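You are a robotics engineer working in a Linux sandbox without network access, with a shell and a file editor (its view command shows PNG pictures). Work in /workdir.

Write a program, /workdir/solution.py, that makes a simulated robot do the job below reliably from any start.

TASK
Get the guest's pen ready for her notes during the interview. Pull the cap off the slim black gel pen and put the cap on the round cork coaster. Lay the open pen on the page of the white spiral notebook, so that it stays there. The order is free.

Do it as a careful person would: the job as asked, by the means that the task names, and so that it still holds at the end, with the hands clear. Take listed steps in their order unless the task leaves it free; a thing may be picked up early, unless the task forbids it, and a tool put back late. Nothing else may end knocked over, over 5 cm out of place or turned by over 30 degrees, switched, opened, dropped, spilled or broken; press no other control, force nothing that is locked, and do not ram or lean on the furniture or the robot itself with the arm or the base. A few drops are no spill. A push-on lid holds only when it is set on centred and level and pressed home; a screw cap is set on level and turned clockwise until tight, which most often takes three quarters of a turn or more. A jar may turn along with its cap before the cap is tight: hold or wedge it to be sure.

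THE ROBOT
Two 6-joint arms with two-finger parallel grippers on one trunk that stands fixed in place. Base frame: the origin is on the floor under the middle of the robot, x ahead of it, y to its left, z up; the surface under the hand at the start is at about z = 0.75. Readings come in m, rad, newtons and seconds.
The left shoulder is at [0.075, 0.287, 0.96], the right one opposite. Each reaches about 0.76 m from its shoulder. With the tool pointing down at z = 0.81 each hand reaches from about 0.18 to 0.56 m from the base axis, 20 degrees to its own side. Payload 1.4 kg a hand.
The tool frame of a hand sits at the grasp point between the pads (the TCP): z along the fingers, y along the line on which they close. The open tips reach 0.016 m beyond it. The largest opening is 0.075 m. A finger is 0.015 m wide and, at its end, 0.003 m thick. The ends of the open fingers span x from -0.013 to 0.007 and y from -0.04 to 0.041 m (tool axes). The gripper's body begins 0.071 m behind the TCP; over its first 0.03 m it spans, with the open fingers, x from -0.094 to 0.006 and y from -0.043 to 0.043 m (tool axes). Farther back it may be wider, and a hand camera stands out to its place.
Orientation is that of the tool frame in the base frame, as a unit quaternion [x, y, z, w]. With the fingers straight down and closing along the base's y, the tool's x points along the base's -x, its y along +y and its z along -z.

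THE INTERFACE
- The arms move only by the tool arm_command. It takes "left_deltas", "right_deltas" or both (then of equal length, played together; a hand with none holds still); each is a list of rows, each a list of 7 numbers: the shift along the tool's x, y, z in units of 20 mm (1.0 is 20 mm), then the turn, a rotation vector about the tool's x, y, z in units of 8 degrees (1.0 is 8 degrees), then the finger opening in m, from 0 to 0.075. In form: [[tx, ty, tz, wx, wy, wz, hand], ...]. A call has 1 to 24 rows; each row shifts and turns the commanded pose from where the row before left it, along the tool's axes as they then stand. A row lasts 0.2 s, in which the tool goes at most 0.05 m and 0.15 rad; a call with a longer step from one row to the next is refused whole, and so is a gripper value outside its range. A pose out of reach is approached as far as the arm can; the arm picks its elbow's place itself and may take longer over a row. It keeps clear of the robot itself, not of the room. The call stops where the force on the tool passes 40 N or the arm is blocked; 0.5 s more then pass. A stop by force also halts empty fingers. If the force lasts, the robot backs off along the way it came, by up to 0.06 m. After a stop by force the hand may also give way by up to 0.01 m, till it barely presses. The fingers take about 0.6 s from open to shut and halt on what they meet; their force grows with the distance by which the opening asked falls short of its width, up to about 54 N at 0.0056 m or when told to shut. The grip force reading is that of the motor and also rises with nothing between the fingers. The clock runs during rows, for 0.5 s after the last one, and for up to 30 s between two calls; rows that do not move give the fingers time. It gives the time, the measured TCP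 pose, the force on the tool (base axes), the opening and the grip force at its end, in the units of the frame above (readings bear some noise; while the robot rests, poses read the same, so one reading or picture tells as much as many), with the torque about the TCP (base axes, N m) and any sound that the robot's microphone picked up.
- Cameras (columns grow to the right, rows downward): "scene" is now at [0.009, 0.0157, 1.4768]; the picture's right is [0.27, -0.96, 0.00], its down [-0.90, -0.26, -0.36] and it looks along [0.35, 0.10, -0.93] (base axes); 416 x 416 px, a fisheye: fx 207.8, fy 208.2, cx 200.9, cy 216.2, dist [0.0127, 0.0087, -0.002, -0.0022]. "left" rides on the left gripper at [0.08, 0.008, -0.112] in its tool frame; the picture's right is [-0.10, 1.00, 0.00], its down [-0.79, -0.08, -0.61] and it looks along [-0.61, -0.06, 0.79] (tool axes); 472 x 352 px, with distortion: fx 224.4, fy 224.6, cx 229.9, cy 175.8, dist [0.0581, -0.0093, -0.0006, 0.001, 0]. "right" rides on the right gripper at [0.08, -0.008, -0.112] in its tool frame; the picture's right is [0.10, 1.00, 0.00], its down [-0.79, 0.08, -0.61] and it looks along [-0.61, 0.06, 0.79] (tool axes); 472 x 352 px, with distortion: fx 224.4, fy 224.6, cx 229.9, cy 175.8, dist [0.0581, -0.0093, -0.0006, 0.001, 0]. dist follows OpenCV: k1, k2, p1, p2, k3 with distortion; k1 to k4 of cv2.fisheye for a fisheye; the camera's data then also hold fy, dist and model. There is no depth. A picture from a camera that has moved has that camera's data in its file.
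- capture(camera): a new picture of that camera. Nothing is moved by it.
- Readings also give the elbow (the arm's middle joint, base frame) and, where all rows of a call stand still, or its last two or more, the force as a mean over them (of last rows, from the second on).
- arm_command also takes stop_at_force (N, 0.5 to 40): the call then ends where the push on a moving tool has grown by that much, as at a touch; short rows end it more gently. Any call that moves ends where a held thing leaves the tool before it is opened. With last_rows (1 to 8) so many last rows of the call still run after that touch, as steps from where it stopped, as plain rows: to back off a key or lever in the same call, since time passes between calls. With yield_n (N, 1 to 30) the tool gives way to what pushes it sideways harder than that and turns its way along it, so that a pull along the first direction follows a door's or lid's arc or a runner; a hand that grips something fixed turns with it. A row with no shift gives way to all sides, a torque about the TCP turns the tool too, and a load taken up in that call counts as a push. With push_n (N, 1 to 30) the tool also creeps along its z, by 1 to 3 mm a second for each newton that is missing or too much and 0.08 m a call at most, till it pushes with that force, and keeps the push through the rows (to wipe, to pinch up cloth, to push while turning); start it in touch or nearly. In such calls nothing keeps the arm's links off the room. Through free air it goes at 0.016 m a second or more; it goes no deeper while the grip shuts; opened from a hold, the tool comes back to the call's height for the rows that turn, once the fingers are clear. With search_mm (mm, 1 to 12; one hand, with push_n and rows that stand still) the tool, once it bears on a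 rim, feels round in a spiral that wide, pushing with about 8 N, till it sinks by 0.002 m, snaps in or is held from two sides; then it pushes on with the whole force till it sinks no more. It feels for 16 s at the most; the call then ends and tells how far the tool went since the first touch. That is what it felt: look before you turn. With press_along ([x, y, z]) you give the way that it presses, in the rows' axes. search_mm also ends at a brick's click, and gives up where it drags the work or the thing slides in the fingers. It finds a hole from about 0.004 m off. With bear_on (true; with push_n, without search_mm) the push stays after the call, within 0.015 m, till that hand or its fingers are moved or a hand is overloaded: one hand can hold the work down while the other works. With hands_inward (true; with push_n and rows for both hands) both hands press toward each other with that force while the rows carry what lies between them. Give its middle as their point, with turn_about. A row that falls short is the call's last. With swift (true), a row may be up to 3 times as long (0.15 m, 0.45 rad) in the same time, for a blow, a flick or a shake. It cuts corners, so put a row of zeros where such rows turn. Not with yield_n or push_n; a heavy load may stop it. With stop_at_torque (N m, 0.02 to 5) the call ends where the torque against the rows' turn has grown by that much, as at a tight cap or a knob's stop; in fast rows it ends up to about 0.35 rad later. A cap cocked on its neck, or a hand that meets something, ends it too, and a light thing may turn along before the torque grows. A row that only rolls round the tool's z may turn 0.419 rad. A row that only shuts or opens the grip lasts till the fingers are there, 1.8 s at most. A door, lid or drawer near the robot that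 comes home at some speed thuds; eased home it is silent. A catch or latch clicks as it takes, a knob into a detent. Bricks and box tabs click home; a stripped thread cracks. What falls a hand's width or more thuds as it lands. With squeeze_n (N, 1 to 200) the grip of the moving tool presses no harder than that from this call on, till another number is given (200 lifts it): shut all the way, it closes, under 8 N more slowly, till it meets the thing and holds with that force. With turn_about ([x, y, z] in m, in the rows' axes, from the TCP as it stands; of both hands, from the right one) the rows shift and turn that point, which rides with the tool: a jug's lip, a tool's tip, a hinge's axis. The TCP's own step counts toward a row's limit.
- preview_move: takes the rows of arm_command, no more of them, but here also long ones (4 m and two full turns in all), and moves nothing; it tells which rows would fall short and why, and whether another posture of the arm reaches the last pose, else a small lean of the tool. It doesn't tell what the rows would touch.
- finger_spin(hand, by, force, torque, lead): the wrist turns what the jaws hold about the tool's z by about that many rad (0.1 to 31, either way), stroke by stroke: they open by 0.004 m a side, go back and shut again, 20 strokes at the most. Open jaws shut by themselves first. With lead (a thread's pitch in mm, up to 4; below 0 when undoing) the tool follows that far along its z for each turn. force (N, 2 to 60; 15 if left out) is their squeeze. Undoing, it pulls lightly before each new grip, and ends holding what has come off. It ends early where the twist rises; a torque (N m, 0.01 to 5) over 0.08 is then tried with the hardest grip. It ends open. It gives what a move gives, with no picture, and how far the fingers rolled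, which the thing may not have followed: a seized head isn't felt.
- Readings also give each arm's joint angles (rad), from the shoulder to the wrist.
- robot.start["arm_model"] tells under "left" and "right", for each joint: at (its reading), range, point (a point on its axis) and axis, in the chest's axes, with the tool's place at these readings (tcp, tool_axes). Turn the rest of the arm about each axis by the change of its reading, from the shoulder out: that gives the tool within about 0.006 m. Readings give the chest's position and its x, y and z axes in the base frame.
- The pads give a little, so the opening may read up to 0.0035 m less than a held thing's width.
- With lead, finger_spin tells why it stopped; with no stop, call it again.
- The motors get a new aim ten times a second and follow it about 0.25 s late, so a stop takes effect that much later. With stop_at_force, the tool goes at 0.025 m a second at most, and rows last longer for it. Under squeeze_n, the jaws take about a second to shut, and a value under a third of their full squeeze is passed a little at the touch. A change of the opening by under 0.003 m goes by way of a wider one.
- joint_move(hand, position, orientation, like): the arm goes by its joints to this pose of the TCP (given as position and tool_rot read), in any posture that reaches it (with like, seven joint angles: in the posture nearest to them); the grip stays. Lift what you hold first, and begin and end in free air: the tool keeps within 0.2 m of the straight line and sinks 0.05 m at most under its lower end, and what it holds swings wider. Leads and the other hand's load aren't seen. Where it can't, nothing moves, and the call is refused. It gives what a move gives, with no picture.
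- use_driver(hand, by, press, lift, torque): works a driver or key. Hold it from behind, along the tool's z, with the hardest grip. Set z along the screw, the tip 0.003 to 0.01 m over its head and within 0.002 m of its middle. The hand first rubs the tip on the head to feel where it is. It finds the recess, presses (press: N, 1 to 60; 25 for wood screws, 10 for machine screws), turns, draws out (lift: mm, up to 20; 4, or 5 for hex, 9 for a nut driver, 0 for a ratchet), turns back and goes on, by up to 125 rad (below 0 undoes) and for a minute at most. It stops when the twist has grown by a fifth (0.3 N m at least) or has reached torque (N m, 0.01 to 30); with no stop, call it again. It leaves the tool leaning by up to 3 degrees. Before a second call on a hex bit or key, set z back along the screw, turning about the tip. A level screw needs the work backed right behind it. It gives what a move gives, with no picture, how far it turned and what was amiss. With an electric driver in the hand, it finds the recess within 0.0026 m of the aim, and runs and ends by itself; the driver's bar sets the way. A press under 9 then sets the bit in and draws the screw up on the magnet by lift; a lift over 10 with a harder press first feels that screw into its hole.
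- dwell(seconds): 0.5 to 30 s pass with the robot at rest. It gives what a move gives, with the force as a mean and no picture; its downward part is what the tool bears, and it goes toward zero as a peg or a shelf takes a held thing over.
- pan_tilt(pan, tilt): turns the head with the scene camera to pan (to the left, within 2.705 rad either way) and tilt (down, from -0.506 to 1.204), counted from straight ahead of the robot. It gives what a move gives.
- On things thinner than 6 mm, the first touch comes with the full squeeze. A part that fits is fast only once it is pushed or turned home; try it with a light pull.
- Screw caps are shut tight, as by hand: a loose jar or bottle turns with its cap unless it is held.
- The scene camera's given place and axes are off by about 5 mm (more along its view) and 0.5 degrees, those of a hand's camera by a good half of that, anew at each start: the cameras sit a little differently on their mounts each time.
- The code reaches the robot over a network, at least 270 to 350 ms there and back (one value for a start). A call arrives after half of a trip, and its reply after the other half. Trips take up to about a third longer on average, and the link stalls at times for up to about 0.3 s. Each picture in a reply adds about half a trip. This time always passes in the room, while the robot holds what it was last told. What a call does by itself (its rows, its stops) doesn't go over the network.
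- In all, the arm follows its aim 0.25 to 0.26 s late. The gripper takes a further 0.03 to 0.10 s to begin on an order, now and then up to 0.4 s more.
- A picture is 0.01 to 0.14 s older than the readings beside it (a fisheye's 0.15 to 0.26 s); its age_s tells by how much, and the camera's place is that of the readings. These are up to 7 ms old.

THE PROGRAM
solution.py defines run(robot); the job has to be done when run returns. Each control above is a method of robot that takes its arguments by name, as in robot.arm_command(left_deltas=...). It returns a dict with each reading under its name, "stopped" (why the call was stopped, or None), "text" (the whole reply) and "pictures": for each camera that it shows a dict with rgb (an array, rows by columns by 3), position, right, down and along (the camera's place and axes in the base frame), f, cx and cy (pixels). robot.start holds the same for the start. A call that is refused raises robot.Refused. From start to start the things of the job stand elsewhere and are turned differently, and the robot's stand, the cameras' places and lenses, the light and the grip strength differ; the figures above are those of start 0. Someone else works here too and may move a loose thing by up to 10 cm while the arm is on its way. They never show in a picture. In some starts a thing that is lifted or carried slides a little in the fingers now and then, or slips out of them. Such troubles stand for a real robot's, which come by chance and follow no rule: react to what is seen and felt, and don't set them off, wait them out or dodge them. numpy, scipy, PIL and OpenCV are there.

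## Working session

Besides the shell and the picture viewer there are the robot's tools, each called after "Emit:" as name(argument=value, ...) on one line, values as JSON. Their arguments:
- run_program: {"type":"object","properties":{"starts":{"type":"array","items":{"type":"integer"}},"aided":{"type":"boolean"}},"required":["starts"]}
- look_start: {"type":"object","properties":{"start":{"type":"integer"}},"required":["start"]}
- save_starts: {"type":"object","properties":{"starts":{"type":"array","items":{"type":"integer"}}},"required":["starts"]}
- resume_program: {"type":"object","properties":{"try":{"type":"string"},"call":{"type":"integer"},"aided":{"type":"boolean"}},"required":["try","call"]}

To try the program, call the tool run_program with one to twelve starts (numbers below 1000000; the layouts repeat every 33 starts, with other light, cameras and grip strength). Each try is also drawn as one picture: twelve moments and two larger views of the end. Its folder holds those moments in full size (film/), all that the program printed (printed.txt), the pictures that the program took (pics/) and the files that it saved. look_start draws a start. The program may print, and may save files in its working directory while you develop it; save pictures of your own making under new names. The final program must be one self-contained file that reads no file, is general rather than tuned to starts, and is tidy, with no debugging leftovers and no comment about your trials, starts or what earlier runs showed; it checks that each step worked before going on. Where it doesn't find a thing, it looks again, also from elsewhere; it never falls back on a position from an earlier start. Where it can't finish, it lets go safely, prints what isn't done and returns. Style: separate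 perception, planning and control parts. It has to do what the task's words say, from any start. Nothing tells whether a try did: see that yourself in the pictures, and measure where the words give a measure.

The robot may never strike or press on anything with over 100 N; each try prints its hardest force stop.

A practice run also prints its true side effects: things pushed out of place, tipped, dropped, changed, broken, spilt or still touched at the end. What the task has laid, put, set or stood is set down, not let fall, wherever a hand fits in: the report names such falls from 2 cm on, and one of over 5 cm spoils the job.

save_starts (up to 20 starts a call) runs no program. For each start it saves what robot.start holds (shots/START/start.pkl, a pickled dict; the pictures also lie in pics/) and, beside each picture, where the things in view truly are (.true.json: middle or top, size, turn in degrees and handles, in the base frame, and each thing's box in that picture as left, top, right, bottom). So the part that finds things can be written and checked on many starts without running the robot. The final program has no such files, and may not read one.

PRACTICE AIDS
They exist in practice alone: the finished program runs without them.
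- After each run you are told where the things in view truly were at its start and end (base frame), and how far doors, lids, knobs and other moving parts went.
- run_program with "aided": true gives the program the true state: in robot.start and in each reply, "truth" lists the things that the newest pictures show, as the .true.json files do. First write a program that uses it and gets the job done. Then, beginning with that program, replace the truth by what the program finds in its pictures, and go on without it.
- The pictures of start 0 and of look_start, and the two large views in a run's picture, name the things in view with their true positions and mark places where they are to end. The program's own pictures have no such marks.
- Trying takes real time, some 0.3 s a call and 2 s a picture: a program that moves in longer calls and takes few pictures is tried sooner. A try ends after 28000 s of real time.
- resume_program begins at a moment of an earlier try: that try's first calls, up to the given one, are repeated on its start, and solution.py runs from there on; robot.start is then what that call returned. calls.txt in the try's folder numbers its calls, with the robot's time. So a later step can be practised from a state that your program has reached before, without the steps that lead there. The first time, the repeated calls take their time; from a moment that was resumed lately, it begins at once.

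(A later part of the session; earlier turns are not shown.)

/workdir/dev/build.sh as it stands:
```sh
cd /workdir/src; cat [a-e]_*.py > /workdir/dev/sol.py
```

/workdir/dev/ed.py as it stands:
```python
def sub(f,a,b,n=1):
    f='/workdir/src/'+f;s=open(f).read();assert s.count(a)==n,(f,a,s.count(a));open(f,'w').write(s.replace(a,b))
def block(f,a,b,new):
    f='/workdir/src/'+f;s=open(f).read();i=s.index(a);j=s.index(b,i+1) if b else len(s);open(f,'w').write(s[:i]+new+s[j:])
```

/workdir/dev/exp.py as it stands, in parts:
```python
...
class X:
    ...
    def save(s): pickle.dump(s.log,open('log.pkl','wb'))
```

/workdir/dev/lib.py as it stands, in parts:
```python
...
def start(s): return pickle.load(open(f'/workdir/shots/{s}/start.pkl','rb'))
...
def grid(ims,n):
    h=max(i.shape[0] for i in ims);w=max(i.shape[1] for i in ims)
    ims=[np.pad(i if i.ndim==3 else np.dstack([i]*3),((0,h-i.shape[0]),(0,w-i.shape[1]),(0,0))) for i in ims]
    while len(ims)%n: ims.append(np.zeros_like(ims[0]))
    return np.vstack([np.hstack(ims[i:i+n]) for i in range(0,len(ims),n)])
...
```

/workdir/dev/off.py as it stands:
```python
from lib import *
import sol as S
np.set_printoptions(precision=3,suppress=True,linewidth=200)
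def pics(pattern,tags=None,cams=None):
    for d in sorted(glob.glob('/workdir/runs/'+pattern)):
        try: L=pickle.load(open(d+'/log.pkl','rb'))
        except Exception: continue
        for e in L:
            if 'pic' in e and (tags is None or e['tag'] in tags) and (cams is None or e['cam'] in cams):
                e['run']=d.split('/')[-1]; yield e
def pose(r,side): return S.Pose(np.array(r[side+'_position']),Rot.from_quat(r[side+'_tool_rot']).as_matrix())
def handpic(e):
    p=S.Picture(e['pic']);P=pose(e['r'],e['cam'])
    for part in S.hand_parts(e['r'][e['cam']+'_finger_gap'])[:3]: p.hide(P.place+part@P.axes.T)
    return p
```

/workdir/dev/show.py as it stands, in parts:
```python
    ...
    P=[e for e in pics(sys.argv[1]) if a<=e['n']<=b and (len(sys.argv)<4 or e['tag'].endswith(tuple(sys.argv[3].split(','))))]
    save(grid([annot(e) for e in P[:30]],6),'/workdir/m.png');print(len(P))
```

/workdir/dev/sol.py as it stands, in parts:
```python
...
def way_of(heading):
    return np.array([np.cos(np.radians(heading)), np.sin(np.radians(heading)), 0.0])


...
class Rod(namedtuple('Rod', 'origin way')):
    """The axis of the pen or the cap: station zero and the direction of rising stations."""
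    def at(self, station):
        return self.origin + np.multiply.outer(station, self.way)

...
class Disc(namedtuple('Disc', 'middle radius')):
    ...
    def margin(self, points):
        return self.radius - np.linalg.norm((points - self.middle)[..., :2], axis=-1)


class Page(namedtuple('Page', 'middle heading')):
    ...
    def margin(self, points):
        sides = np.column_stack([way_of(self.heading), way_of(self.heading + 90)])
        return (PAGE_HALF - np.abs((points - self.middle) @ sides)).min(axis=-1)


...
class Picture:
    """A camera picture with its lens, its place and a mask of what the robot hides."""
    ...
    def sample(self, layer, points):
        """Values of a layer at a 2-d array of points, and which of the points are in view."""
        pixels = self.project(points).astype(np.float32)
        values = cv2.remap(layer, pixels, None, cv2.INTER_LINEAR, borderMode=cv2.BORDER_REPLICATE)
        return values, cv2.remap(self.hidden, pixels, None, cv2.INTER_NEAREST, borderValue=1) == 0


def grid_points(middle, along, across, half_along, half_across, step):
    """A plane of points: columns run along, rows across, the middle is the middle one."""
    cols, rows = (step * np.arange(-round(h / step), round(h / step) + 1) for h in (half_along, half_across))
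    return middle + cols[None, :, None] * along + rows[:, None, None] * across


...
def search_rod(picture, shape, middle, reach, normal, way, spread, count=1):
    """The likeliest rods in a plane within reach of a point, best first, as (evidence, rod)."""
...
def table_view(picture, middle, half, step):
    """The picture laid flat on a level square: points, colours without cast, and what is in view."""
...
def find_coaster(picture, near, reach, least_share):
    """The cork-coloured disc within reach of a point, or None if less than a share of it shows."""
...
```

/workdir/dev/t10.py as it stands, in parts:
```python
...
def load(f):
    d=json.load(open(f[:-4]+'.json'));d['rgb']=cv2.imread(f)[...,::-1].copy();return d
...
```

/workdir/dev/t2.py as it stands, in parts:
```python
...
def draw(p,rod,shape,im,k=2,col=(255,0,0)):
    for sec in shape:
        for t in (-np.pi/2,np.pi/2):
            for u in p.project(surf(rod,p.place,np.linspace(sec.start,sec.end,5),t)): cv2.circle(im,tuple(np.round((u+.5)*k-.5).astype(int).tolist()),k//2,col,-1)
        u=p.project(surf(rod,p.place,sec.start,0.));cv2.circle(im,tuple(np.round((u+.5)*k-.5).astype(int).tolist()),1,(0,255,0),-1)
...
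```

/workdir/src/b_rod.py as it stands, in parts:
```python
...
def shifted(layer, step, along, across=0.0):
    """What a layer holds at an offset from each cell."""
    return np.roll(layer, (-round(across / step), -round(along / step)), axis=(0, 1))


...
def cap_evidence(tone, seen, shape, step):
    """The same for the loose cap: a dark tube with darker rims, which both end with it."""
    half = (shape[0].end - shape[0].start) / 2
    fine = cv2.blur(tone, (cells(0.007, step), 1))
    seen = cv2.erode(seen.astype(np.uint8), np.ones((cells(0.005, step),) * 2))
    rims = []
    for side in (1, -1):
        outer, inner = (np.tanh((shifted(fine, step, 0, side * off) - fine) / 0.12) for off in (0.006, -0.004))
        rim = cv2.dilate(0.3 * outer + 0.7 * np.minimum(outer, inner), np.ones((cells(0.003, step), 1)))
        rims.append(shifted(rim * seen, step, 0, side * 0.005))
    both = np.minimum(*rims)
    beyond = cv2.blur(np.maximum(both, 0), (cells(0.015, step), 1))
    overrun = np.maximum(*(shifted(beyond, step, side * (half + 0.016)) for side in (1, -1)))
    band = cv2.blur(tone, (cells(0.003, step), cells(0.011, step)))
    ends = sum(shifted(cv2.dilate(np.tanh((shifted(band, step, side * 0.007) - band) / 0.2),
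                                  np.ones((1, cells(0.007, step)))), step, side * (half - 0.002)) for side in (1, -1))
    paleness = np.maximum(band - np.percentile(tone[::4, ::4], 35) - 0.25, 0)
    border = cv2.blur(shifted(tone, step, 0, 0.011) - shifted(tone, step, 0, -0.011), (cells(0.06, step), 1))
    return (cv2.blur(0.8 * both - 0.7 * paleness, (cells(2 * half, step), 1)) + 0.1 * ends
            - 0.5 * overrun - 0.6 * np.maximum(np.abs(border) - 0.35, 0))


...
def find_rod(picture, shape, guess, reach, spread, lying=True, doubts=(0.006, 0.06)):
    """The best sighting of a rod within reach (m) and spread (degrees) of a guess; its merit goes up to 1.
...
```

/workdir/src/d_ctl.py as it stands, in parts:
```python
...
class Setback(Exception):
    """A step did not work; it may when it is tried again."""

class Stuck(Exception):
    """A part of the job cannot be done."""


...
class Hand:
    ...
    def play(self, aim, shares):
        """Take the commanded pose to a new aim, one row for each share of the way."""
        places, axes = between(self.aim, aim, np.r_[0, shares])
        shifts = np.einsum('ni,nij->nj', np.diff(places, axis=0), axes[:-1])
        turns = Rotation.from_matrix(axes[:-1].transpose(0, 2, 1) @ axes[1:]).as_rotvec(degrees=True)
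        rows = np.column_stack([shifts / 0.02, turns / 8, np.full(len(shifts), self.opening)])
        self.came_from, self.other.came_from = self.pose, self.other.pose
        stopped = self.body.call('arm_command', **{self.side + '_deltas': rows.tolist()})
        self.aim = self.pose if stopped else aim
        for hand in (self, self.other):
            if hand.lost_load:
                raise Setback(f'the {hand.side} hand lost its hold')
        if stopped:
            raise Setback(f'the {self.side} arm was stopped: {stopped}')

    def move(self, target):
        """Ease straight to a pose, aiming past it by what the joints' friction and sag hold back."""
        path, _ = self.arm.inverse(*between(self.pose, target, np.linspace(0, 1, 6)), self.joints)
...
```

```bash
cd /workdir; python - <<'E'
import pickle,numpy as np,glob,collections
for f in sorted(glob.glob('runs/01*/log.pkl')):
    L=pickle.load(open(f,'rb'))
    out=[]
    for e in L:
        if 'kw' in e:
            for l in e['r']['text'].splitlines():
                if 'reach' in l or 'short' in l:
                    t=e.get('target');d=None
                    if t: d=round(float(np.linalg.norm(np.array(e['r'][t[0]+'_position'])-t[1])),3)
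                    out.append((e['n'],e['tag'].split('/')[-3:],d,l[l.find('row'):][:120]))
    if out:
        print(f,len(out))
        for o in out[:6]: print('  ',o)
E
```

```text
runs/018_start29/log.pkl 5
   (98, ['inspect', 'travel', 'move'], 0.123, 'row 9 (row 9: the arm would meet the other arm; short by 0.025 m and 0.052 rad)')
   (100, ['inspect', 'travel', 'move'], 0.128, 'row 5 (row 5: the arm would meet the other arm; short by 0.003 m and 0.052 rad)')
   (108, ['inspect', 'travel', 'move'], 0.141, 'row 12 (row 12: the arm would meet the other arm; short by 0.005 m and 0.052 rad)')
   (114, ['park', 'go_high', 'move'], 0.075, 'row 10 (row 10: joint 4 at its end (1 is at the shoulder); short by 0.01 m and 0.035 rad)')
   (115, ['park', 'go_high', 'move'], 0.493, 'row 5 (row 5: joint 4 at its end (1 is at the shoulder); short by 0.018 m and 0.07 rad)')
```

```bash
cd /workdir; python - <<'E'
import pickle,numpy as np
L=pickle.load(open('runs/018_start29/log.pkl','rb'))
for e in L:
    if 'kw' in e and 94<=e['n']<=135:
        r=e['r'];t=e.get('target')
        print(e['n'],e['tag'].split('/')[-3:],r['right_position'],r['right_joint angles'],t and (t[0],np.round(t[1],3)),[len(v) for v in e['kw'].values() if isinstance(v,list)],[l[l.find('row'):] for l in r['text'].splitlines() if 'reach' in l])
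print(L[0]['r'].keys())
s=pickle.load(open('shots/0/start.pkl','rb'));print(s['arm_model']['right'])
E
```

```text
94 ['guesses', 'go_high', 'move'] [0.2728, -0.2435, 1.0298] [0.262, -0.113, 0.0, 1.721, 1.422, 1.574, 0.005] ('right', array([ 0.273, -0.243,  1.03 ])) [15] []
96 ['guesses', 'go_high', 'move'] [0.2311, -0.0553, 1.029] [0.96, 0.195, 0.0, 1.401, 1.442, 1.569, -0.005] ('right', array([ 0.232, -0.054,  1.03 ])) [16] []
98 ['inspect', 'travel', 'move'] [0.2823, 0.0081, 0.9402] [0.929, 0.487, 0.0, 1.363, 1.182, 1.599, 0.253] ('right', array([0.337, 0.072, 0.85 ])) [17] ['row 9 (row 9: the arm would meet the other arm; short by 0.025 m and 0.052 rad)']
100 ['inspect', 'travel', 'move'] [0.2821, 0.0082, 0.9403] [0.93, 0.485, 0.0, 1.363, 1.182, 1.599, 0.246] ('right', array([0.277, 0.098, 0.85 ])) [24] ['row 5 (row 5: the arm would meet the other arm; short by 0.003 m and 0.052 rad)']
104 ['inspect', 'travel', 'move'] [0.2822, 0.0083, 0.9403] [0.93, 0.485, 0.0, 1.361, 1.182, 1.599, 0.246] ('right', array([0.277, 0.1  , 0.85 ])) [5] []
106 ['inspect', 'travel', 'move'] [0.2973, -0.0443, 0.9346] [0.763, 0.335, 0.0, 1.597, 1.223, 1.705, 1.443] ('right', array([0.334, 0.093, 0.85 ])) [23] []
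108 ['inspect', 'travel', 'move'] [0.279, 0.0175, 0.9388] [0.925, 0.492, 0.0, 1.356, 1.225, 1.677, 0.88] ('right', array([0.207, 0.1  , 0.85 ])) [23] ['row 12 (row 12: the arm would meet the other arm; short by 0.005 m and 0.052 rad)']
110 ['inspect', 'travel', 'move'] [0.2938, -0.0407, 0.9319] [0.796, 0.363, 0.0, 1.569, 1.141, 1.667, 0.773] ('right', array([0.263, 0.134, 0.85 ])) [9] []
112 ['fetch', 'pick', 'move'] [0.258, -0.045, 0.9004] [0.918, 0.206, 0.0, 1.897, 0.888, 1.778, 0.838] ('right', array([0.276, 0.097, 0.815])) [9] []
114 ['park', 'go_high', 'move'] [0.19, -0.0142, 1.0229] [1.114, 0.173, 0.0, 1.443, 1.527, 1.773, 1.6] ('right', array([ 0.258, -0.045,  1.03 ])) [19] ['row 10 (row 10: joint 4 at its end (1 is at the shoulder); short by 0.01 m and 0.035 rad)']
115 ['park', 'go_high', 'move'] [0.1589, -0.0179, 1.0185] [1.206, 0.105, 0.0, 1.539, 1.531, 1.773, 1.812] ('right', array([ 0.29 , -0.493,  1.03 ])) [24] ['row 5 (row 5: joint 4 at its end (1 is at the shoulder); short by 0.018 m and 0.07 rad)']
116 ['lay', 'hover', 'move'] [0.1588, -0.018, 1.0184] [1.206, 0.105, 0.0, 1.539, 1.531, 1.773, 1.812] ('left', array([0.648, 0.091, 0.81 ])) [5] []
118 ['lay', 'hover', 'move'] [0.1587, -0.0181, 1.0184] [1.206, 0.105, 0.0, 1.541, 1.531, 1.773, 1.812] ('left', array([0.642, 0.013, 0.813])) [16] []
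120 ['deliver', 'lay', 'move'] [0.1586, -0.0182, 1.0183] [1.206, 0.105, 0.0, 1.541, 1.531, 1.773, 1.812] ('left', array([0.561, 0.052, 0.825])) [11] []
122 ['lay', 'hover', 'move'] [0.1585, -0.0183, 1.0183] [1.206, 0.105, 0.0, 1.541, 1.531, 1.773, 1.812] ('left', array([0.646, 0.021, 0.813])) [11] []
124 ['deliver', 'lay', 'move'] [0.1581, -0.0184, 1.0183] [1.206, 0.105, 0.0, 1.543, 1.531, 1.773, 1.812] ('left', array([0.565, 0.059, 0.825])) [11] []
126 ['lay', 'hover', 'move'] [0.158, -0.0185, 1.0182] [1.206, 0.103, 0.0, 1.543, 1.531, 1.773, 1.812] ('left', array([0.646, 0.021, 0.813])) [11] []
128 ['deliver', 'lay', 'move'] [0.1579, -0.0185, 1.0182] [1.206, 0.103, 0.0, 1.543, 1.531, 1.773, 1.812] ('left', array([0.564, 0.059, 0.824])) [11] []
130 ['lay', 'hover', 'move'] [0.1579, -0.0186, 1.0182] [1.208, 0.103, 0.0, 1.543, 1.531, 1.773, 1.813] ('left', array([0.646, 0.021, 0.813])) [11] []
132 ['deliver', 'lay', 'move'] [0.1578, -0.0187, 1.0182] [1.208, 0.103, 0.0, 1.545, 1.531, 1.772, 1.813] ('left', array([0.564, 0.06 , 0.824])) [11] []
134 ['park', 'go_high', 'move'] [0.1582, -0.0197, 1.0179] [1.204, 0.099, 0.0, 1.548, 1.531, 1.772, 1.812] ('right', array([ 0.29 , -0.493,  1.03 ])) [4] []
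135 ['lay', 'hover', 'move'] [0.1582, -0.0198, 1.0179] [1.204, 0.099, 0.0, 1.548, 1.531, 1.772, 1.812] ('left', array([0.646, 0.021, 0.813])) [11] []
dict_keys(['stopped', 'text', 'time', 'left_position', 'left_tool_rot', 'left_wrist_force', 'left_wrist_torque', 'left_finger_gap', 'left_finger_force', 'left_joint angles', 'left_elbow', 'right_position', 'right_tool_rot', 'right_wrist_force', 'right_wrist_torque', 'right_finger_gap', 'right_finger_force', 'right_joint angles', 'right_elbow', "right joints allow a turn about the tool's z of", 'chest position', 'chest axes', 'head pan, tilt', 'truth', 'pictures'])
{'at': [0.47211, 0.1501, 0.0, 1.63502, 1.35333, 1.56224, 0.47019], 'range': [[-2.58309, 3.01942], [-1.53589, 2.05949], [0.0, 0.0], [0.03491, 3.05433], [-1.53589, 1.53589], [0.03491, 3.10669], [-2.05949, 2.05949]], 'point': [[0.06, -0.3, -0.0409], [0.0778, -0.2909, 0.0], [0.0778, -0.2909, 0.0], [0.1129, -0.2729, 0.261], [0.3375, -0.1583, 0.2676], [0.3729, -0.1402, 0.1937], [0.3377, -0.1578, 0.1583]], 'axis': [[0.0, 0.0, 1.0], [-0.4548, 0.8906, 0.0], [0.0, 0.0, 0.0], [-0.4548, 0.8906, 0.0], [-0.4548, 0.8906, 0.0], [-0.8906, -0.4548, -0.0032], [-0.001, 0.009, -1.0]], 'slides': [False, False, False, False, False, False, False], 'tcp': [0.2936, -0.1568, 0.0273], 'tool_axes': [[-1.0, -0.002, 0.001], [-0.002, 1.0, 0.009], [-0.001, 0.009, -1.0]]}
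```

```bash
cd /workdir/dev; python - <<'E'
from ed import *
sub('d_ctl.py','''class Stuck(Exception):''','''class OutOfReach(Setback):
    """An arm did not get to where it was sent."""


class Stuck(Exception):''')
sub('d_ctl.py','''        self.aim = self.pose if stopped else aim
''','''        fell_short = f'{self.side} hand out of reach' in self.body.reading['text']
        self.aim = self.pose if stopped or fell_short else aim
''')
sub('d_ctl.py','''            raise Setback(f'the {self.side} arm was stopped: {stopped}')
''','''            raise Setback(f'the {self.side} arm was stopped: {stopped}')
        if fell_short:
            raise OutOfReach(f'the {self.side} arm fell short of its aim')
''')
E
sh build.sh; cat > t20.py <<'E'
from show import *
P=[e for e in pics('018_start29') if e['n'] in (63,65,67,70,73,75,81,84,92)]
ims=[]
for e in P:
    p=S.Picture(e['pic']);im=e['pic']['rgb'].copy()
    n,a,k,v=e['found'][0]
    print(e['n'],e['tag'],n,a[2:],k,round(v['merit'],2),np.round(S.Rod(**v['rod']).at(.123),3),np.round(S.Rod(**a[1]).at(.123),3))
    draw(p,S.Rod(**v['rod']),S.CAP,im,1)
    cv2.putText(im,str(e['n']),(3,20),0,.6,(255,255,0),1);ims.append(im)
print({k:(np.round(t.get('middle',t.get('top',0)),3)) for k,t in P[0]['T'].items()})
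save(grid(ims,3),'/workdir/m.png')
E
python t20.py
```

```text
63 deliver_both/deliver/lies_in_place/inspect/spot find_rod [0.12, 40] {} 0.46 [ 0.701 -0.123  0.762] [ 0.677 -0.198  0.762]
65 deliver_both/deliver/lies_in_place/search/inspect/spot find_rod [0.12, 180] {} 0.45 [ 0.629 -0.27   0.762] [ 0.677 -0.198  0.762]
67 deliver_both/deliver/lies_in_place/search/inspect/spot find_rod [0.12, 180] {} 0.38 [ 0.544 -0.243  0.756] [ 0.607 -0.198  0.756]
70 deliver_both/deliver/lies_in_place/search/inspect/spot find_rod [0.12, 180] {} 0.86 [ 0.646 -0.202  0.756] [ 0.677 -0.128  0.756]
73 deliver_both/deliver/lies_in_place/search/inspect/spot find_rod [0.05, 180] {} 0.39 [ 0.649 -0.21   0.762] [ 0.646 -0.202  0.762]
75 deliver_both/deliver/lies_in_place/search/inspect/spot find_rod [0.12, 180] {} 0.49 [ 0.708 -0.116  0.756] [ 0.747 -0.198  0.756]
81 deliver_both/deliver/lies_in_place/search/inspect/spot find_rod [0.12, 180] {} 0.98 [ 0.67  -0.204  0.756] [ 0.677 -0.268  0.756]
84 deliver_both/deliver/lies_in_place/search/inspect/spot find_rod [0.05, 180] {} 0.39 [ 0.65  -0.206  0.762] [ 0.67  -0.204  0.762]
92 deliver_both/deliver/lies_in_place/search/inspect/spot find_rod [0.12, 180] {} 0.4 [ 0.658 -0.211  0.756] [ 0.626 -0.221  0.756]
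{'gel pen': np.int64(0), 'coaster': np.int64(0), 'spiral notebook': np.int64(0), 'water bottle': np.int64(0), 'pen cap': np.int64(0), 'sponge': np.int64(0), 'lid': np.int64(0), 'tall glass': np.int64(0), 'mug': np.int64(0), 'dial': np.int64(0), 'kitchen timer': np.int64(0), 'marker pen cap': np.int64(0), 'marker pen': np.int64(0), 'highlighter cap': np.int64(0), 'highlighter': np.int64(0), 'guest boom arm': np.int64(0), 'guest boom forearm': np.int64(0), 'sticky notes': np.int64(0), 'guest microphone lead': np.int64(0), 'guest shock mount': np.int64(0), 'guest microphone clamp': np.int64(0), 'guest microphone': np.int64(0), 'guest microphone plug': np.int64(0)}
```

View /workdir/m.png

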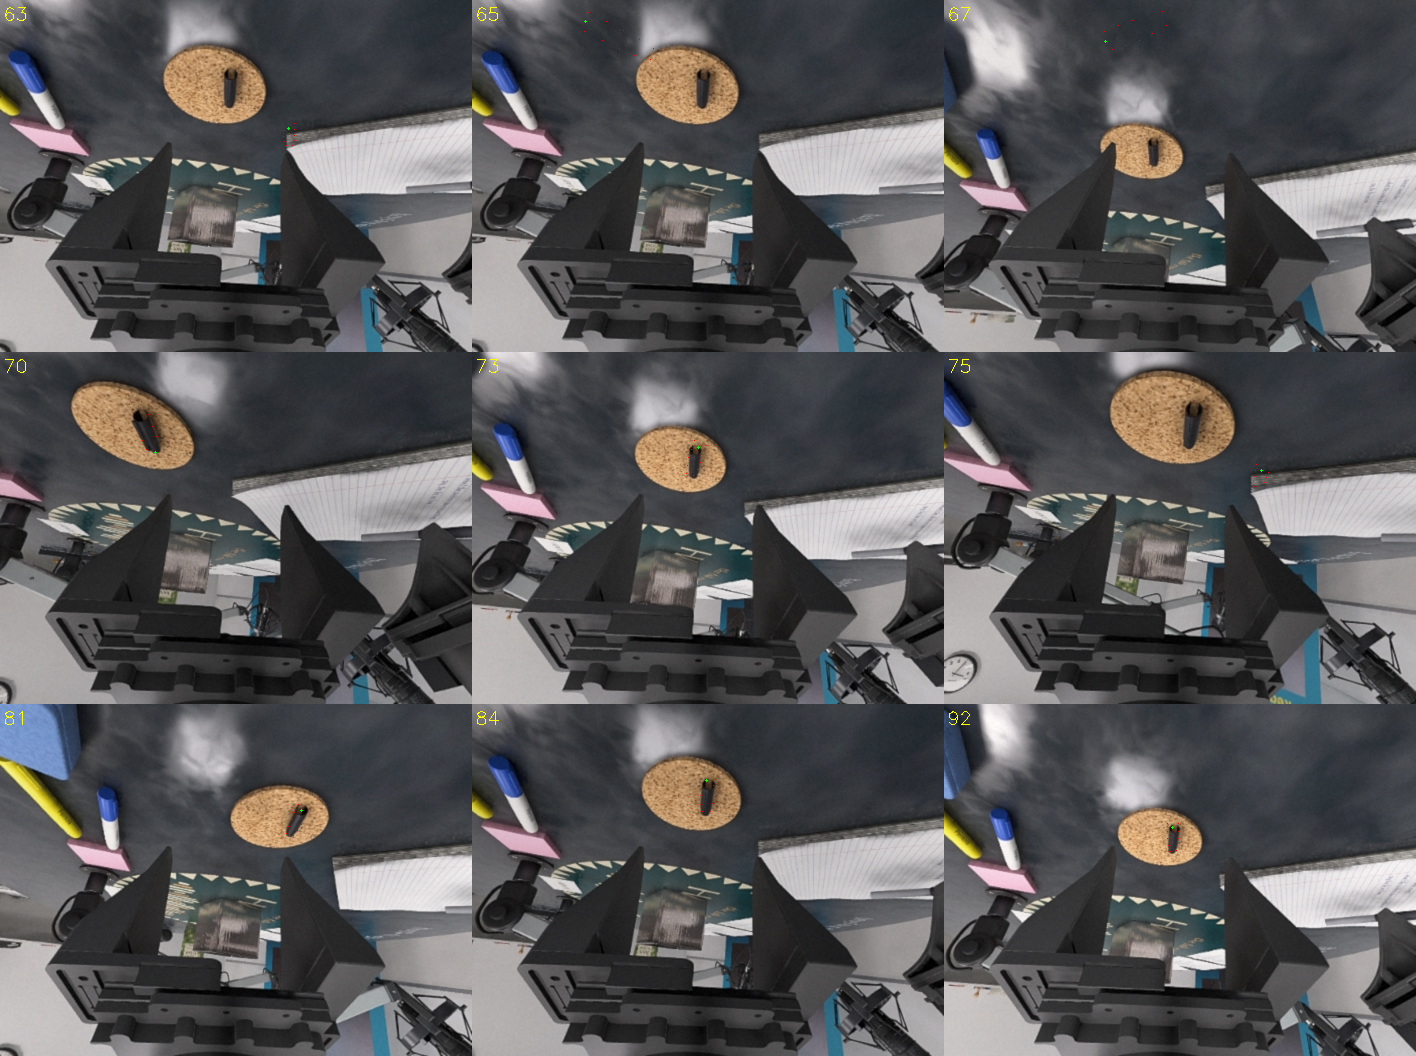

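```bash
cd /workdir/dev; cat t1.py | head -60; ls; cat > t21.py <<'E'
from show import *
P=[e for e in pics('018_start29') if e['n'] in (63,70,73,75,81,84,92)]
np.set_printoptions(linewidth=220,precision=1,suppress=True)
for e in P:
    p=handpic(e);n,a,k,v=e['found'][0];g=S.Rod(**a[1])
    c=S.find_coaster(p,g.at(.123),.13,.3)
    pts,col,seen=S.table_view(p,c.middle+.006*S.UP,.04,.001)
    m=(col[...,0]<np.median(col[...,0])-.7)&(c.margin(pts)>.008)
    q=pts[m];mid=q.mean(0);w=np.linalg.svd(q-mid,full_matrices=False)[2][0]
    G=S.grid_points(mid,w,np.cross(S.UP,w),.012,.014,.001);t,_=p.sample(p.tone,G)
    print(e['n'],t.mean(1),'p35 %.2f'%np.percentile(p.tone,35))
E
python t21.py
```

```text
from off import *
import time,sys
def trod(e):
    T=e['T'];c=np.array(T['pen cap']['centre']);g=np.array(T['gel pen']['centre']);d=S.unit(c-g);return S.Rod(g-.058*d,d)
if __name__=='__main__':
  for e in pics('007*',['park','survey']):
    p=handpic(e) if e['cam']!='scene' else S.Picture(e['pic']);t=trod(e);t0=time.time()
    mid,reach=(np.array([.5,-.1,.756]),.3) if e['cam']=='scene' else (t.at(.072),.15)
    F=S.search_rod(p,S.CAPPED_PEN,mid,reach)
    print(e['run'],e['tag'],'%.1fs'%(time.time()-t0),*['| %.2f %3.0fmm %4.0f'%(v,1000*np.linalg.norm(r.at(.072)-t.at(.072)),S.heading_of(r.way)) for v,r in F])
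__pycache__
aided1.py
allpics.py
build.sh
crops.py
ctl0.py
depth.py
ed.py
endv.py
exp.py
faults.py
final.py
fr.py
fr2.py
harness.py
kin.py
lib.py
off.py
plain.py
plan.json
sheet.py
show.py
show2.py
sol.py
sol_v1.py
sol_v2.py
sol_v3.py
startkeys.json
stats.py
t1.py
t10.py
t11.py
t12.py
t13.py
t14.py
t2.py
t20.py
t3.py
t4.py
t5.py
t6.py
t7.py
t8.py
t9.py
td.py
tilt.py
tr.py
63 [5.  5.  4.9 4.7 4.5 4.4 4.3 4.4 4.4 4.4 4.5 4.6 4.7 4.7 4.8 4.9 4.9 5.  5.  5.  5.  5.  5.1 5.1 5.1 5.1 5.1 5.1 5.1] p35 4.18
70 [5.  5.  5.1 5.1 5.  5.1 5.  5.  5.  5.  5.  5.  4.9 4.8 4.8 4.7 4.7 4.6 4.6 4.5 4.5 4.6 4.6 4.6 4.6 4.5 4.6 4.9 4.9] p35 4.05
73 [5.1 5.1 5.1 5.1 4.9 4.7 4.6 4.5 4.5 4.6 4.7 4.7 4.7 4.8 4.9 5.  5.  5.1 5.1 5.1 5.1 5.1 5.1 5.1 5.1 5.2 5.2 5.1 5.2] p35 4.18
75 [5.  5.  4.9 4.7 4.6 4.6 4.6 4.7 4.7 4.7 4.8 4.8 4.9 4.9 5.  5.  5.  5.  5.  5.  5.  5.  5.  5.1 5.1 5.1 5.  5.  5. ] p35 4.17
81 [5.1 5.1 5.  4.8 4.6 4.6 4.6 4.6 4.6 4.7 4.7 4.7 4.8 4.8 4.8 4.9 4.9 5.  5.1 5.1 5.1 5.1 5.1 5.1 5.1 5.1 5.1 5.1 5.2] p35 4.25
84 [5.  5.1 5.1 5.  4.8 4.6 4.5 4.5 4.5 4.6 4.7 4.7 4.7 4.8 4.9 4.9 5.  5.  5.  5.  5.  5.  5.  5.  5.1 5.1 5.1 5.1 5.1] p35 4.11
92 [5.2 5.1 4.9 4.8 4.8 4.8 4.8 4.9 4.9 5.  5.  5.1 5.1 5.1 5.2 5.2 5.2 5.2 5.2 5.2 5.2 5.2 5.2 5.2 5.2 5.2 5.2 5.2 5.2] p35 4.24
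```

```bash
cd /workdir/dev; cat > t21.py <<'E'
from show import *
P=[e for e in pics('018_start29') if e['n'] in (63,70,73,75,81,84,92)]
np.set_printoptions(linewidth=220,precision=1,suppress=True);ims=[]
for e in P:
    p=handpic(e);n,a,k,v=e['found'][0];g=S.Rod(**a[1])
    c=S.find_coaster(p,g.at(.123),.13,.3)
    [(ev,r)]=S.search_rod(p,S.CAP,c.middle+.006*S.UP,.03,S.UP,S.way_of(0),90)
    G=S.grid_points(r.at(.123),r.way,np.cross(S.UP,r.way),.012,.014,.001);t,_=p.sample(p.tone,G)
    print(e['n'],round(ev+.12,2),t.mean(1),'p35 %.2f'%np.percentile(p.tone,35))
    G=S.grid_points(r.at(.123),r.way,np.cross(S.UP,r.way),.08,.06,.0005);t,_=p.sample(p.rgb,G);ims.append(t.astype(np.uint8))
save(grid(ims,4),'/workdir/m.png')
E
python t21.py
```

```text
63 0.42 [5.  4.9 4.9 5.  4.9 4.8 4.6 4.3 4.2 4.1 4.1 4.  3.9 3.9 3.9 4.1 4.2 4.4 4.5 4.6 4.6 4.7 4.8 4.9 4.9 5.  4.9 4.9 4.9] p35 4.18
70 0.82 [5.1 5.  5.  5.  5.  5.  4.7 4.3 4.  3.7 3.7 3.9 4.  3.9 3.8 3.7 3.7 3.7 3.7 3.9 4.1 4.1 4.1 4.3 4.5 4.6 4.7 4.8 4.8] p35 4.05
73 0.42 [5.1 5.1 5.1 5.1 5.1 5.  5.  5.  5.  4.9 4.8 4.6 4.5 4.4 4.3 4.2 4.1 4.  4.  4.  4.  4.1 4.3 4.4 4.6 4.7 4.8 4.9 4.9] p35 4.18
75 0.45 [5.  4.9 4.8 4.9 4.9 4.8 4.6 4.4 4.2 4.1 4.  3.9 3.9 3.8 3.8 4.  4.1 4.2 4.3 4.4 4.4 4.5 4.7 4.7 4.8 4.8 4.8 4.8 4.8] p35 4.17
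81 0.89 [5.  5.  5.  5.  5.  4.9 4.9 4.8 4.5 4.1 4.  4.  4.2 4.4 4.4 4.2 4.  3.9 3.9 4.2 4.7 4.9 5.  5.  5.  5.  5.1 5.1 5. ] p35 4.25
84 0.41 [4.9 4.8 4.9 4.9 4.8 4.7 4.4 4.2 4.1 4.  3.9 3.9 3.9 3.8 3.9 4.  4.2 4.4 4.5 4.6 4.6 4.7 4.8 4.8 4.9 4.9 4.8 4.8 4.9] p35 4.11
92 0.39 [5.1 5.1 5.1 5.1 5.1 4.9 4.7 4.5 4.3 4.2 4.2 4.1 4.1 4.  4.1 4.2 4.4 4.5 4.7 4.8 4.9 4.9 5.  5.  5.1 5.1 5.  5.  5.1] p35 4.24
```

View /workdir/m.png

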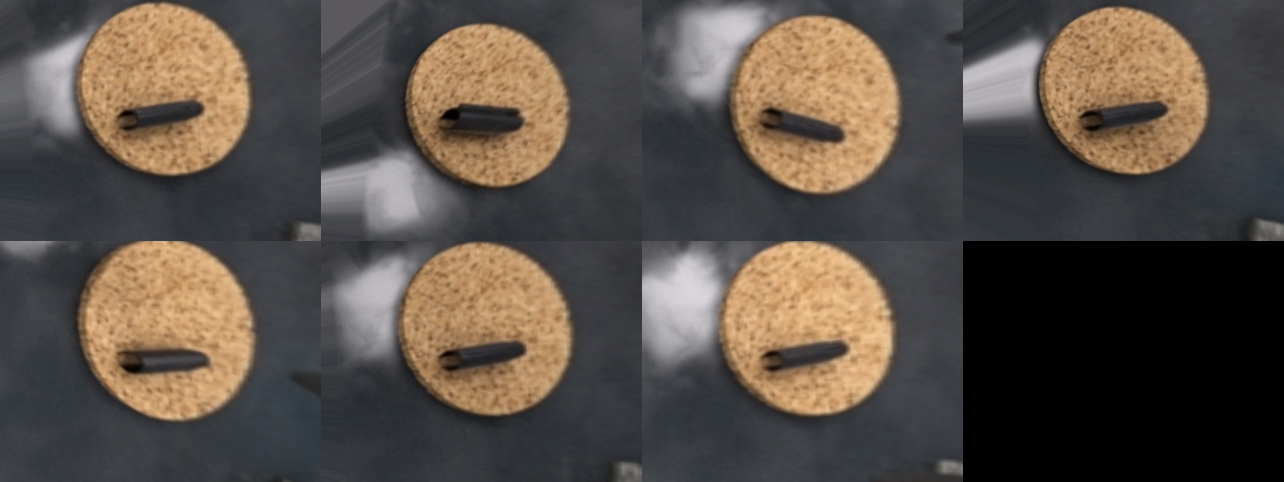

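```bash
cd /workdir/dev; cat off.py; for f in t8 t11 t12 t13 t14; do echo "== $f"; head -c 1200 $f.py; done; nproc; ls -d ../runs/*/log.pkl | wc -l; cat faults.py; cat plan.json
```

```text
from lib import *
import sol as S
np.set_printoptions(precision=3,suppress=True,linewidth=200)
def pics(pattern,tags=None,cams=None):
    for d in sorted(glob.glob('/workdir/runs/'+pattern)):
        try: L=pickle.load(open(d+'/log.pkl','rb'))
        except Exception: continue
        for e in L:
            if 'pic' in e and (tags is None or e['tag'] in tags) and (cams is None or e['cam'] in cams):
                e['run']=d.split('/')[-1]; yield e
def pose(r,side): return S.Pose(np.array(r[side+'_position']),Rot.from_quat(r[side+'_tool_rot']).as_matrix())
def handpic(e):
    p=S.Picture(e['pic']);P=pose(e['r'],e['cam'])
    for part in S.hand_parts(e['r'][e['cam']+'_finger_gap'])[:3]: p.hide(P.place+part@P.axes.T)
    return p
== t8
from show import *
ims=[]
for e in pics('01[0-9]*'):
    if e['found'] and e['found'][0][0]=='find_rod' and len(e['found'][0][1][0])==1:
        v=e['found'][0][3]
        if v['merit']<.45 or (v['rod']['origin'][2]>.76 and e['run'][:3]!='011'): continue
        p=handpic(e);(rod,m),ms=S.fit_cap(p,S.Rod(**v['rod']));z=2
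        im=cv2.resize(e['pic']['rgb'],None,fx=z,fy=z,interpolation=cv2.INTER_CUBIC);im=(255*(im/255.)**.7).astype(np.uint8);draw(p,rod,S.CAP,im,z);c=(z*p.project(rod.at(.123))).astype(int);im=im[max(0,c[1]-70):,max(0,c[0]-55):][:150,:110].copy();cv2.putText(im,'%.0f d%.0f'%(100*m,100*abs(max(ms[:3])-max(ms[3:]))),(3,146),0,.5,(255,255,0),1);ims.append(im)
save(grid(ims,16),'/workdir/m.png')
== t11
from show import *
from t10 import load
way=S.way_of(-25);g=S.Rod(np.array([.598,.085,.768])-.061*way,way)
ims=[]
for f in sorted(glob.glob('/workdir/runs/015_start100/pics/1[0-4]*.png')):
    d=load(f);p=S.Picture(d)
    rod,m=S.find_rod(p,S.OPEN_PEN,g,0.12,40 if '101' in f[-13:] else 180)
    z=3;im=cv2.resize(d['rgb'],None,fx=z,fy=z,interpolation=cv2.INTER_CUBIC);draw(p,rod,S.OPEN_PEN,im,z);c=(z*p.project(np.array([.616,.07,.77]))).astype(int);im=im[max(0,c[1]-220):,max(0,c[0]-100):][:400,:200].copy();cv2.putText(im,'%s %.2f'%(f[-13:-4],m),(3,394),0,.5,(255,0,0),1);ims.append(im)
save(grid(ims,9),'/workdir/m.png')
== t12
from show import *
ims=[]
for e in pics('01[134]*'):
    if e['found'] and e['found'][0][0]=='find_rod' and e['tag'].endswith('inspect/spot'):
        n,a,k,v=e['found'][0];sh=SH(a[0])
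        if sh==S.CAP or v['merit']<.45: continue
        if sh==S.CAPPED_PEN and len(ims)%4: continue
        p=S.Picture(e['pic']);rod=S.Rod(**v['rod']);ac=S.unit(np.cross(rod.way,p.place-rod.origin))
        pts=S.grid_points(rod.at(.072),ac,rod.way,.012,.085,.0004)
        pts=S.grid_points(rod.at(.072),ac,rod.way*2,.012,.0425,.0002)
        im=np.clip(p.sample(p.rgb,pts)[0],0,255).astype(np.uint8);im[::12,[60-26,60+26]]=(255,0,0);ims.append(im)
save(grid(ims[:45],15),'/workdir/m.png');print(len(ims))
== t13
from show import *
from t10 import load
way=S.way_of(-25);g=S.Rod(np.array([.598,.085,.768])-.061*way,way)
ims=[]
for nm in ('101','103','131'):
    d=load('/workdir/runs/015_start100/pics/%s_left.png'%nm);p=S.Picture(d);shape=S.OPEN_PEN;normal=S.UP;skin=.004*normal;middle=g.at(.061);doubts=(.006,.06)
    for height in (-.012,0,.012):
        for e0,rod in S.search_rod(p, shape, middle + height * normal + skin, .12, normal, g.way, 40, 3):
            start=S.Rod(rod.origin-skin,rod.way)
            sup,r=S.fit_rod(p,shape,S.Rod(start.origin-height*normal,rod.way),start,normal,*doubts)
            [(ev,_)]=S.search_rod(p,shape,r.at(.061)+skin,.004,S.square_to(r.way,normal),r.way,0);la=S.lack_of_contrast(p,r)
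            z=3;im=cv2.resize(d['rgb'],None,fx=z,fy=z,interpolation=cv2.INTER_CUBIC);draw(p,start,shape,im,z,(0,0,255));draw(p,r,shape,im,z);c=(z*p.project(np.array([.616,.07,.77]))).astype(int);im=im[max(0,c[1]-220):,max(0,c[0]-100):][:400,:200].copy();cv2.putText(im,'%.2f s%.0f e%.2f l%.2f'%(e0,sup,ev,la),(3,394),0,.5,(255,0,0),1);ims.append(im)
save(grid(ims,9),'/workdir/m.png')
== t14
from lib import *
import sol as S
for d in sorted(glob.glob('/workdir/runs/0*')):
    try: L=pickle.load(open(d+'/log.pkl','rb'))
    except Exception: continue
    if not isinstance(L,list) or not L or not isinstance(L[0],dict) or 'n' not in L[0]: continue
    for i,e in enumerate(L):
        if 'pic' in e or not e['tag'].endswith('fetch_by_cap/pick/grip/open_to') or 'right_deltas' not in e['kw']: continue
        r=e['r']
        if not .005<r['right_finger_gap']<.018: continue
        pe=[x for x in L[:i] if 'pic' in x][-1];P=S.Pose(np.array(pe['r']['right_position']),Rot.from_quat(pe['r']['right_tool_rot']).as_matrix())
        v=pe['found'][0][3];rod=P.to_tool(S.Rod(**v['rod']))
        nx=[x for x in L[i+1:i+4] if 'pic' not in x][:2]
        inj=any(row[6]>.01 for x in nx for row in x['kw'].get('right_deltas',[]) if x['tag'].endswith(('pick/move','hold_up/move')))
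        lost=[x['tag'].split('/')[-2] for x in nx if x['r']['right_finger_gap']<.005]
        hu=[x for x in L[i+1:i+5] if 'pic' in x and 'hold_up' in x['tag']]
        h=''
        if hu:
            x=hu[0];P2=S.Pose(np.array(x['r']['right_position']),Rot.from_quat(x['r']['right_tool_rot']).as_matrix());h=np.round2
71
import sys,pickle,glob,json; sys.path.insert(0,'/workdir/dev')
import numpy as np, harness
def which(robot):
    tab=json.load(open('/workdir/dev/startkeys.json'));p=np.r_[robot.start['left_position'],robot.start['right_position']]
    return min(tab,key=lambda k:np.abs(np.array(tab[k])-p).max())
F={'A':('make_room/move','right',0.0),'B':('make_room/hover/move','left',0.0),'b':('make_room/hover/move','left',0.35),'C':('hold_up/move','right',0.5),
   'D':('uncap/move','right',None),'F':('lay/hover/move','right',0.35),'f':('lay/hover/move','right',0.15),'P':('lay/move','left',0.0)}
def run(robot):
    todo=list(json.load(open('/workdir/dev/plan.json')).get(which(robot),''));print('faults',todo)
    def fault(rec,name,kw,tag):
        for f in todo:
            t,side,share=F[f];k=side+'_deltas'
            if tag.endswith(t) and k in kw and rec.r[side+'_finger_gap']<.02:
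                todo.remove(f);rows=[list(r) for r in kw[k]]
                if share is None:
                    rows=[[0]*6+[.02]]*3+[r[:6]+[.02] for r in rows]+[[0]*7]*4
                else:
                    rows+=[[0]*7 for _ in range(max(0,min(24,int(share*len(rows))+9)-len(rows)))]
                    i=int(share*len(kw[k]))
                    for r in rows[i:i+4]: r[6]=.022
                return {k:rows[:24]}
    harness.go(robot,fault)
{"35":"A","32":"AB","2":"A","3":"A","4":"A","5":"A","6":"B","7":"B","8":"B"}
```

```bash
cd /workdir/dev; python - <<'E'
from ed import *
sub('b_rod.py','''    """The same for the loose cap: a dark tube with darker rims, which both end with it."""''','''    """The same for the loose cap: a dark tube whose two rims both end with it.

    The rims have to be darker than the tube, unless it stands out starkly from what it lies on.
    """''')
sub('b_rod.py','''        outer, inner = (np.tanh((shifted(fine, step, 0, side * off) - fine) / 0.12) for off in (0.006, -0.004))
''','''        outer, inner = (shifted(fine, step, 0, side * off) - fine for off in (0.006, -0.004))
        outer, inner = np.tanh(outer / 0.12), np.tanh((inner + 0.5 * np.maximum(outer - 0.35, 0)) / 0.12)
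''')
E
sh build.sh; cat > t22.py <<'E'
from show import *
import sol_v3 as O, multiprocessing as mp
cv2.setNumThreads(1)
E=[e for e in pics('01[1-9]*') if e['found'] and e['found'][0][0]=='find_rod' and len(e['found'][0][1][0])==1 and 'pen cap' in e['T']]
def one(i):
    e=E[i];n,a,k,v=e['found'][0];p=handpic(e);c=np.array(e['T']['pen cap']['centre']);out=[]
    for M in ((O,S) if len(sys.argv)<2 else (S,)):
        r,m=M.find_rod(p,M.CAP,M.Rod(**a[1]),*a[2:],**k);out.append((m,np.linalg.norm((r.at(.123)-c)[:2]),tuple(r)))
    return out
if __name__=='__main__':
    print(len(E));R=mp.Pool(2).map(one,range(len(E)))
    pickle.dump([(e['run'],e['n'],e['tag'],r) for e,r in zip(E,R)],open('capreg%s.pkl'%''.join(sys.argv[1:]),'wb'))
    for e,r in zip(E,R):
        if abs(r[0][0]-r[-1][0])>.04 or abs(r[0][1]-r[-1][1])>.01: print(e['run'],e['n'],'/'.join(e['tag'].split('/')[-3:-1]),*['| %.2f %3.0fmm'%(m,1000*d) for m,d,_ in r])
E
time python t22.py
```

```text
172
011_start14 61 deliver/inspect | 1.04  11mm | 1.10  11mm
011_start29 62 deliver/inspect | 0.83  20mm | 0.88  20mm
012_start22 67 search/inspect | 0.78  15mm | 0.87  15mm
012_start22 69 pick/follow | 0.71  14mm | 0.81  14mm
012_start22 71 pick/follow | 0.58  14mm | 0.69  11mm
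012_start22 99 deliver/inspect | 0.90   8mm | 0.94   8mm
012_start24 80 pick/follow | 0.92  24mm | 0.98  24mm
012_start31 72 pick/follow | 0.78   5mm | 0.93   5mm
012_start31 74 pick/follow | 0.79   7mm | 0.97   8mm
013_start32 127 pick/follow | 0.74   6mm | 0.88   5mm
013_start32 129 pick/follow | 0.58   3mm | 0.68   3mm
013_start32 158 lies_in_place/inspect | 0.79   6mm | 0.95   6mm
014_start32 131 search/inspect | 0.72 188mm | 1.11 188mm
014_start32 162 pick/follow | 1.02  12mm | 1.07  12mm
014_start33 73 pick/follow | 0.52   2mm | 0.61   2mm
014_start33 75 pick/follow | 0.69  14mm | 0.77  14mm
014_start35 73 search/inspect | 0.99  22mm | 1.06  22mm
014_start35 75 pick/follow | 0.70  20mm | 0.81  30mm
014_start35 95 pick/follow | 0.66  24mm | 0.81   8mm
014_start35 106 search/inspect | 0.52  11mm | 0.58  11mm
014_start35 108 search/inspect | 0.58   6mm | 0.64   6mm
014_start35 110 pick/follow | 0.77  36mm | 0.85  35mm
014_start35 115 search/inspect | 0.52  25mm | 0.60  29mm
014_start35 117 search/inspect | 0.61  12mm | 0.68  12mm
014_start35 119 pick/follow | 0.71  13mm | 0.79  13mm
014_start35 121 pick/follow | 0.66  25mm | 0.86  11mm
014_start35 134 pick/follow | 0.58  18mm | 0.74  12mm
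014_start35 136 pick/follow | 0.27  12mm | 0.33  23mm
014_start35 141 pick/follow | 0.71  20mm | 0.76  15mm
014_start35 143 pick/follow | 0.32  26mm | 0.47  28mm
014_start35 150 pick/follow | 0.19  27mm | 0.30  27mm
014_start35 155 pick/follow | 0.70  28mm | 0.83  13mm
014_start35 157 pick/follow | 0.48  48mm | 0.67  48mm
014_start38 67 search/inspect | 0.90  22mm | 0.99  22mm
014_start38 71 pick/follow | 0.60   9mm | 0.74   9mm
014_start38 73 pick/follow | 0.64  11mm | 0.68  11mm
016_start2 74 pick/follow | 0.80   7mm | 0.89   7mm
016_start2 76 pick/follow | 0.88   7mm | 0.92   7mm
016_start2 84 pick/follow | 0.82  12mm | 1.09  12mm
016_start2 118 pick/follow | 0.70  14mm | 0.77  17mm
016_start2 120 pick/follow | 0.66  12mm | 0.75  13mm
016_start2 148 lies_in_place/inspect | 0.90  16mm | 1.00  16mm
016_start3 67 search/inspect | 1.03  10mm | 1.11  10mm
016_start3 69 pick/follow | 0.66   8mm | 0.83   8mm
016_start3 71 pick/follow | 0.72   5mm | 0.89   5mm
016_start32 151 search/inspect | 0.83   8mm | 0.91   8mm
016_start32 177 lies_in_place/inspect | 0.70   6mm | 0.93   6mm
016_start35 74 pick/follow | 0.74  40mm | 1.00  14mm
016_start35 76 pick/follow | 0.87  21mm | 0.92  22mm
016_start35 84 pick/follow | 0.28  57mm | 0.48  23mm
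016_start35 89 pick/follow | 0.75  37mm | 0.87  13mm
016_start35 99 pick/follow | 0.73  32mm | 0.79  22mm
016_start35 131 pick/follow | 0.54  13mm | 0.80  13mm
016_start35 133 pick/follow | 0.55   9mm | 0.81   9mm
016_start35 160 lies_in_place/inspect | 0.83  15mm | 0.88  16mm
018_start29 63 lies_in_place/inspect | 0.46  81mm | 0.52  18mm
018_start29 65 search/inspect | 0.45  85mm | 0.58  18mm
018_start29 67 search/inspect | 0.38 140mm | 0.93  21mm
018_start29 70 search/inspect | 0.86  31mm | 1.08  31mm
018_start29 73 search/inspect | 0.39  30mm | 0.68  22mm
018_start29 75 search/inspect | 0.49  89mm | 0.52  10mm
018_start29 84 search/inspect | 0.39  27mm | 0.54  27mm
018_start29 89 search/guesses | 0.72  55mm | 0.91  55mm
018_start29 92 search/inspect | 0.40  22mm | 0.63  15mm
018_start29 107 search/inspect | 0.82 453mm | 0.87 453mm
real	0m55.979s
user	1m27.896s
sys	0m10.862s
```

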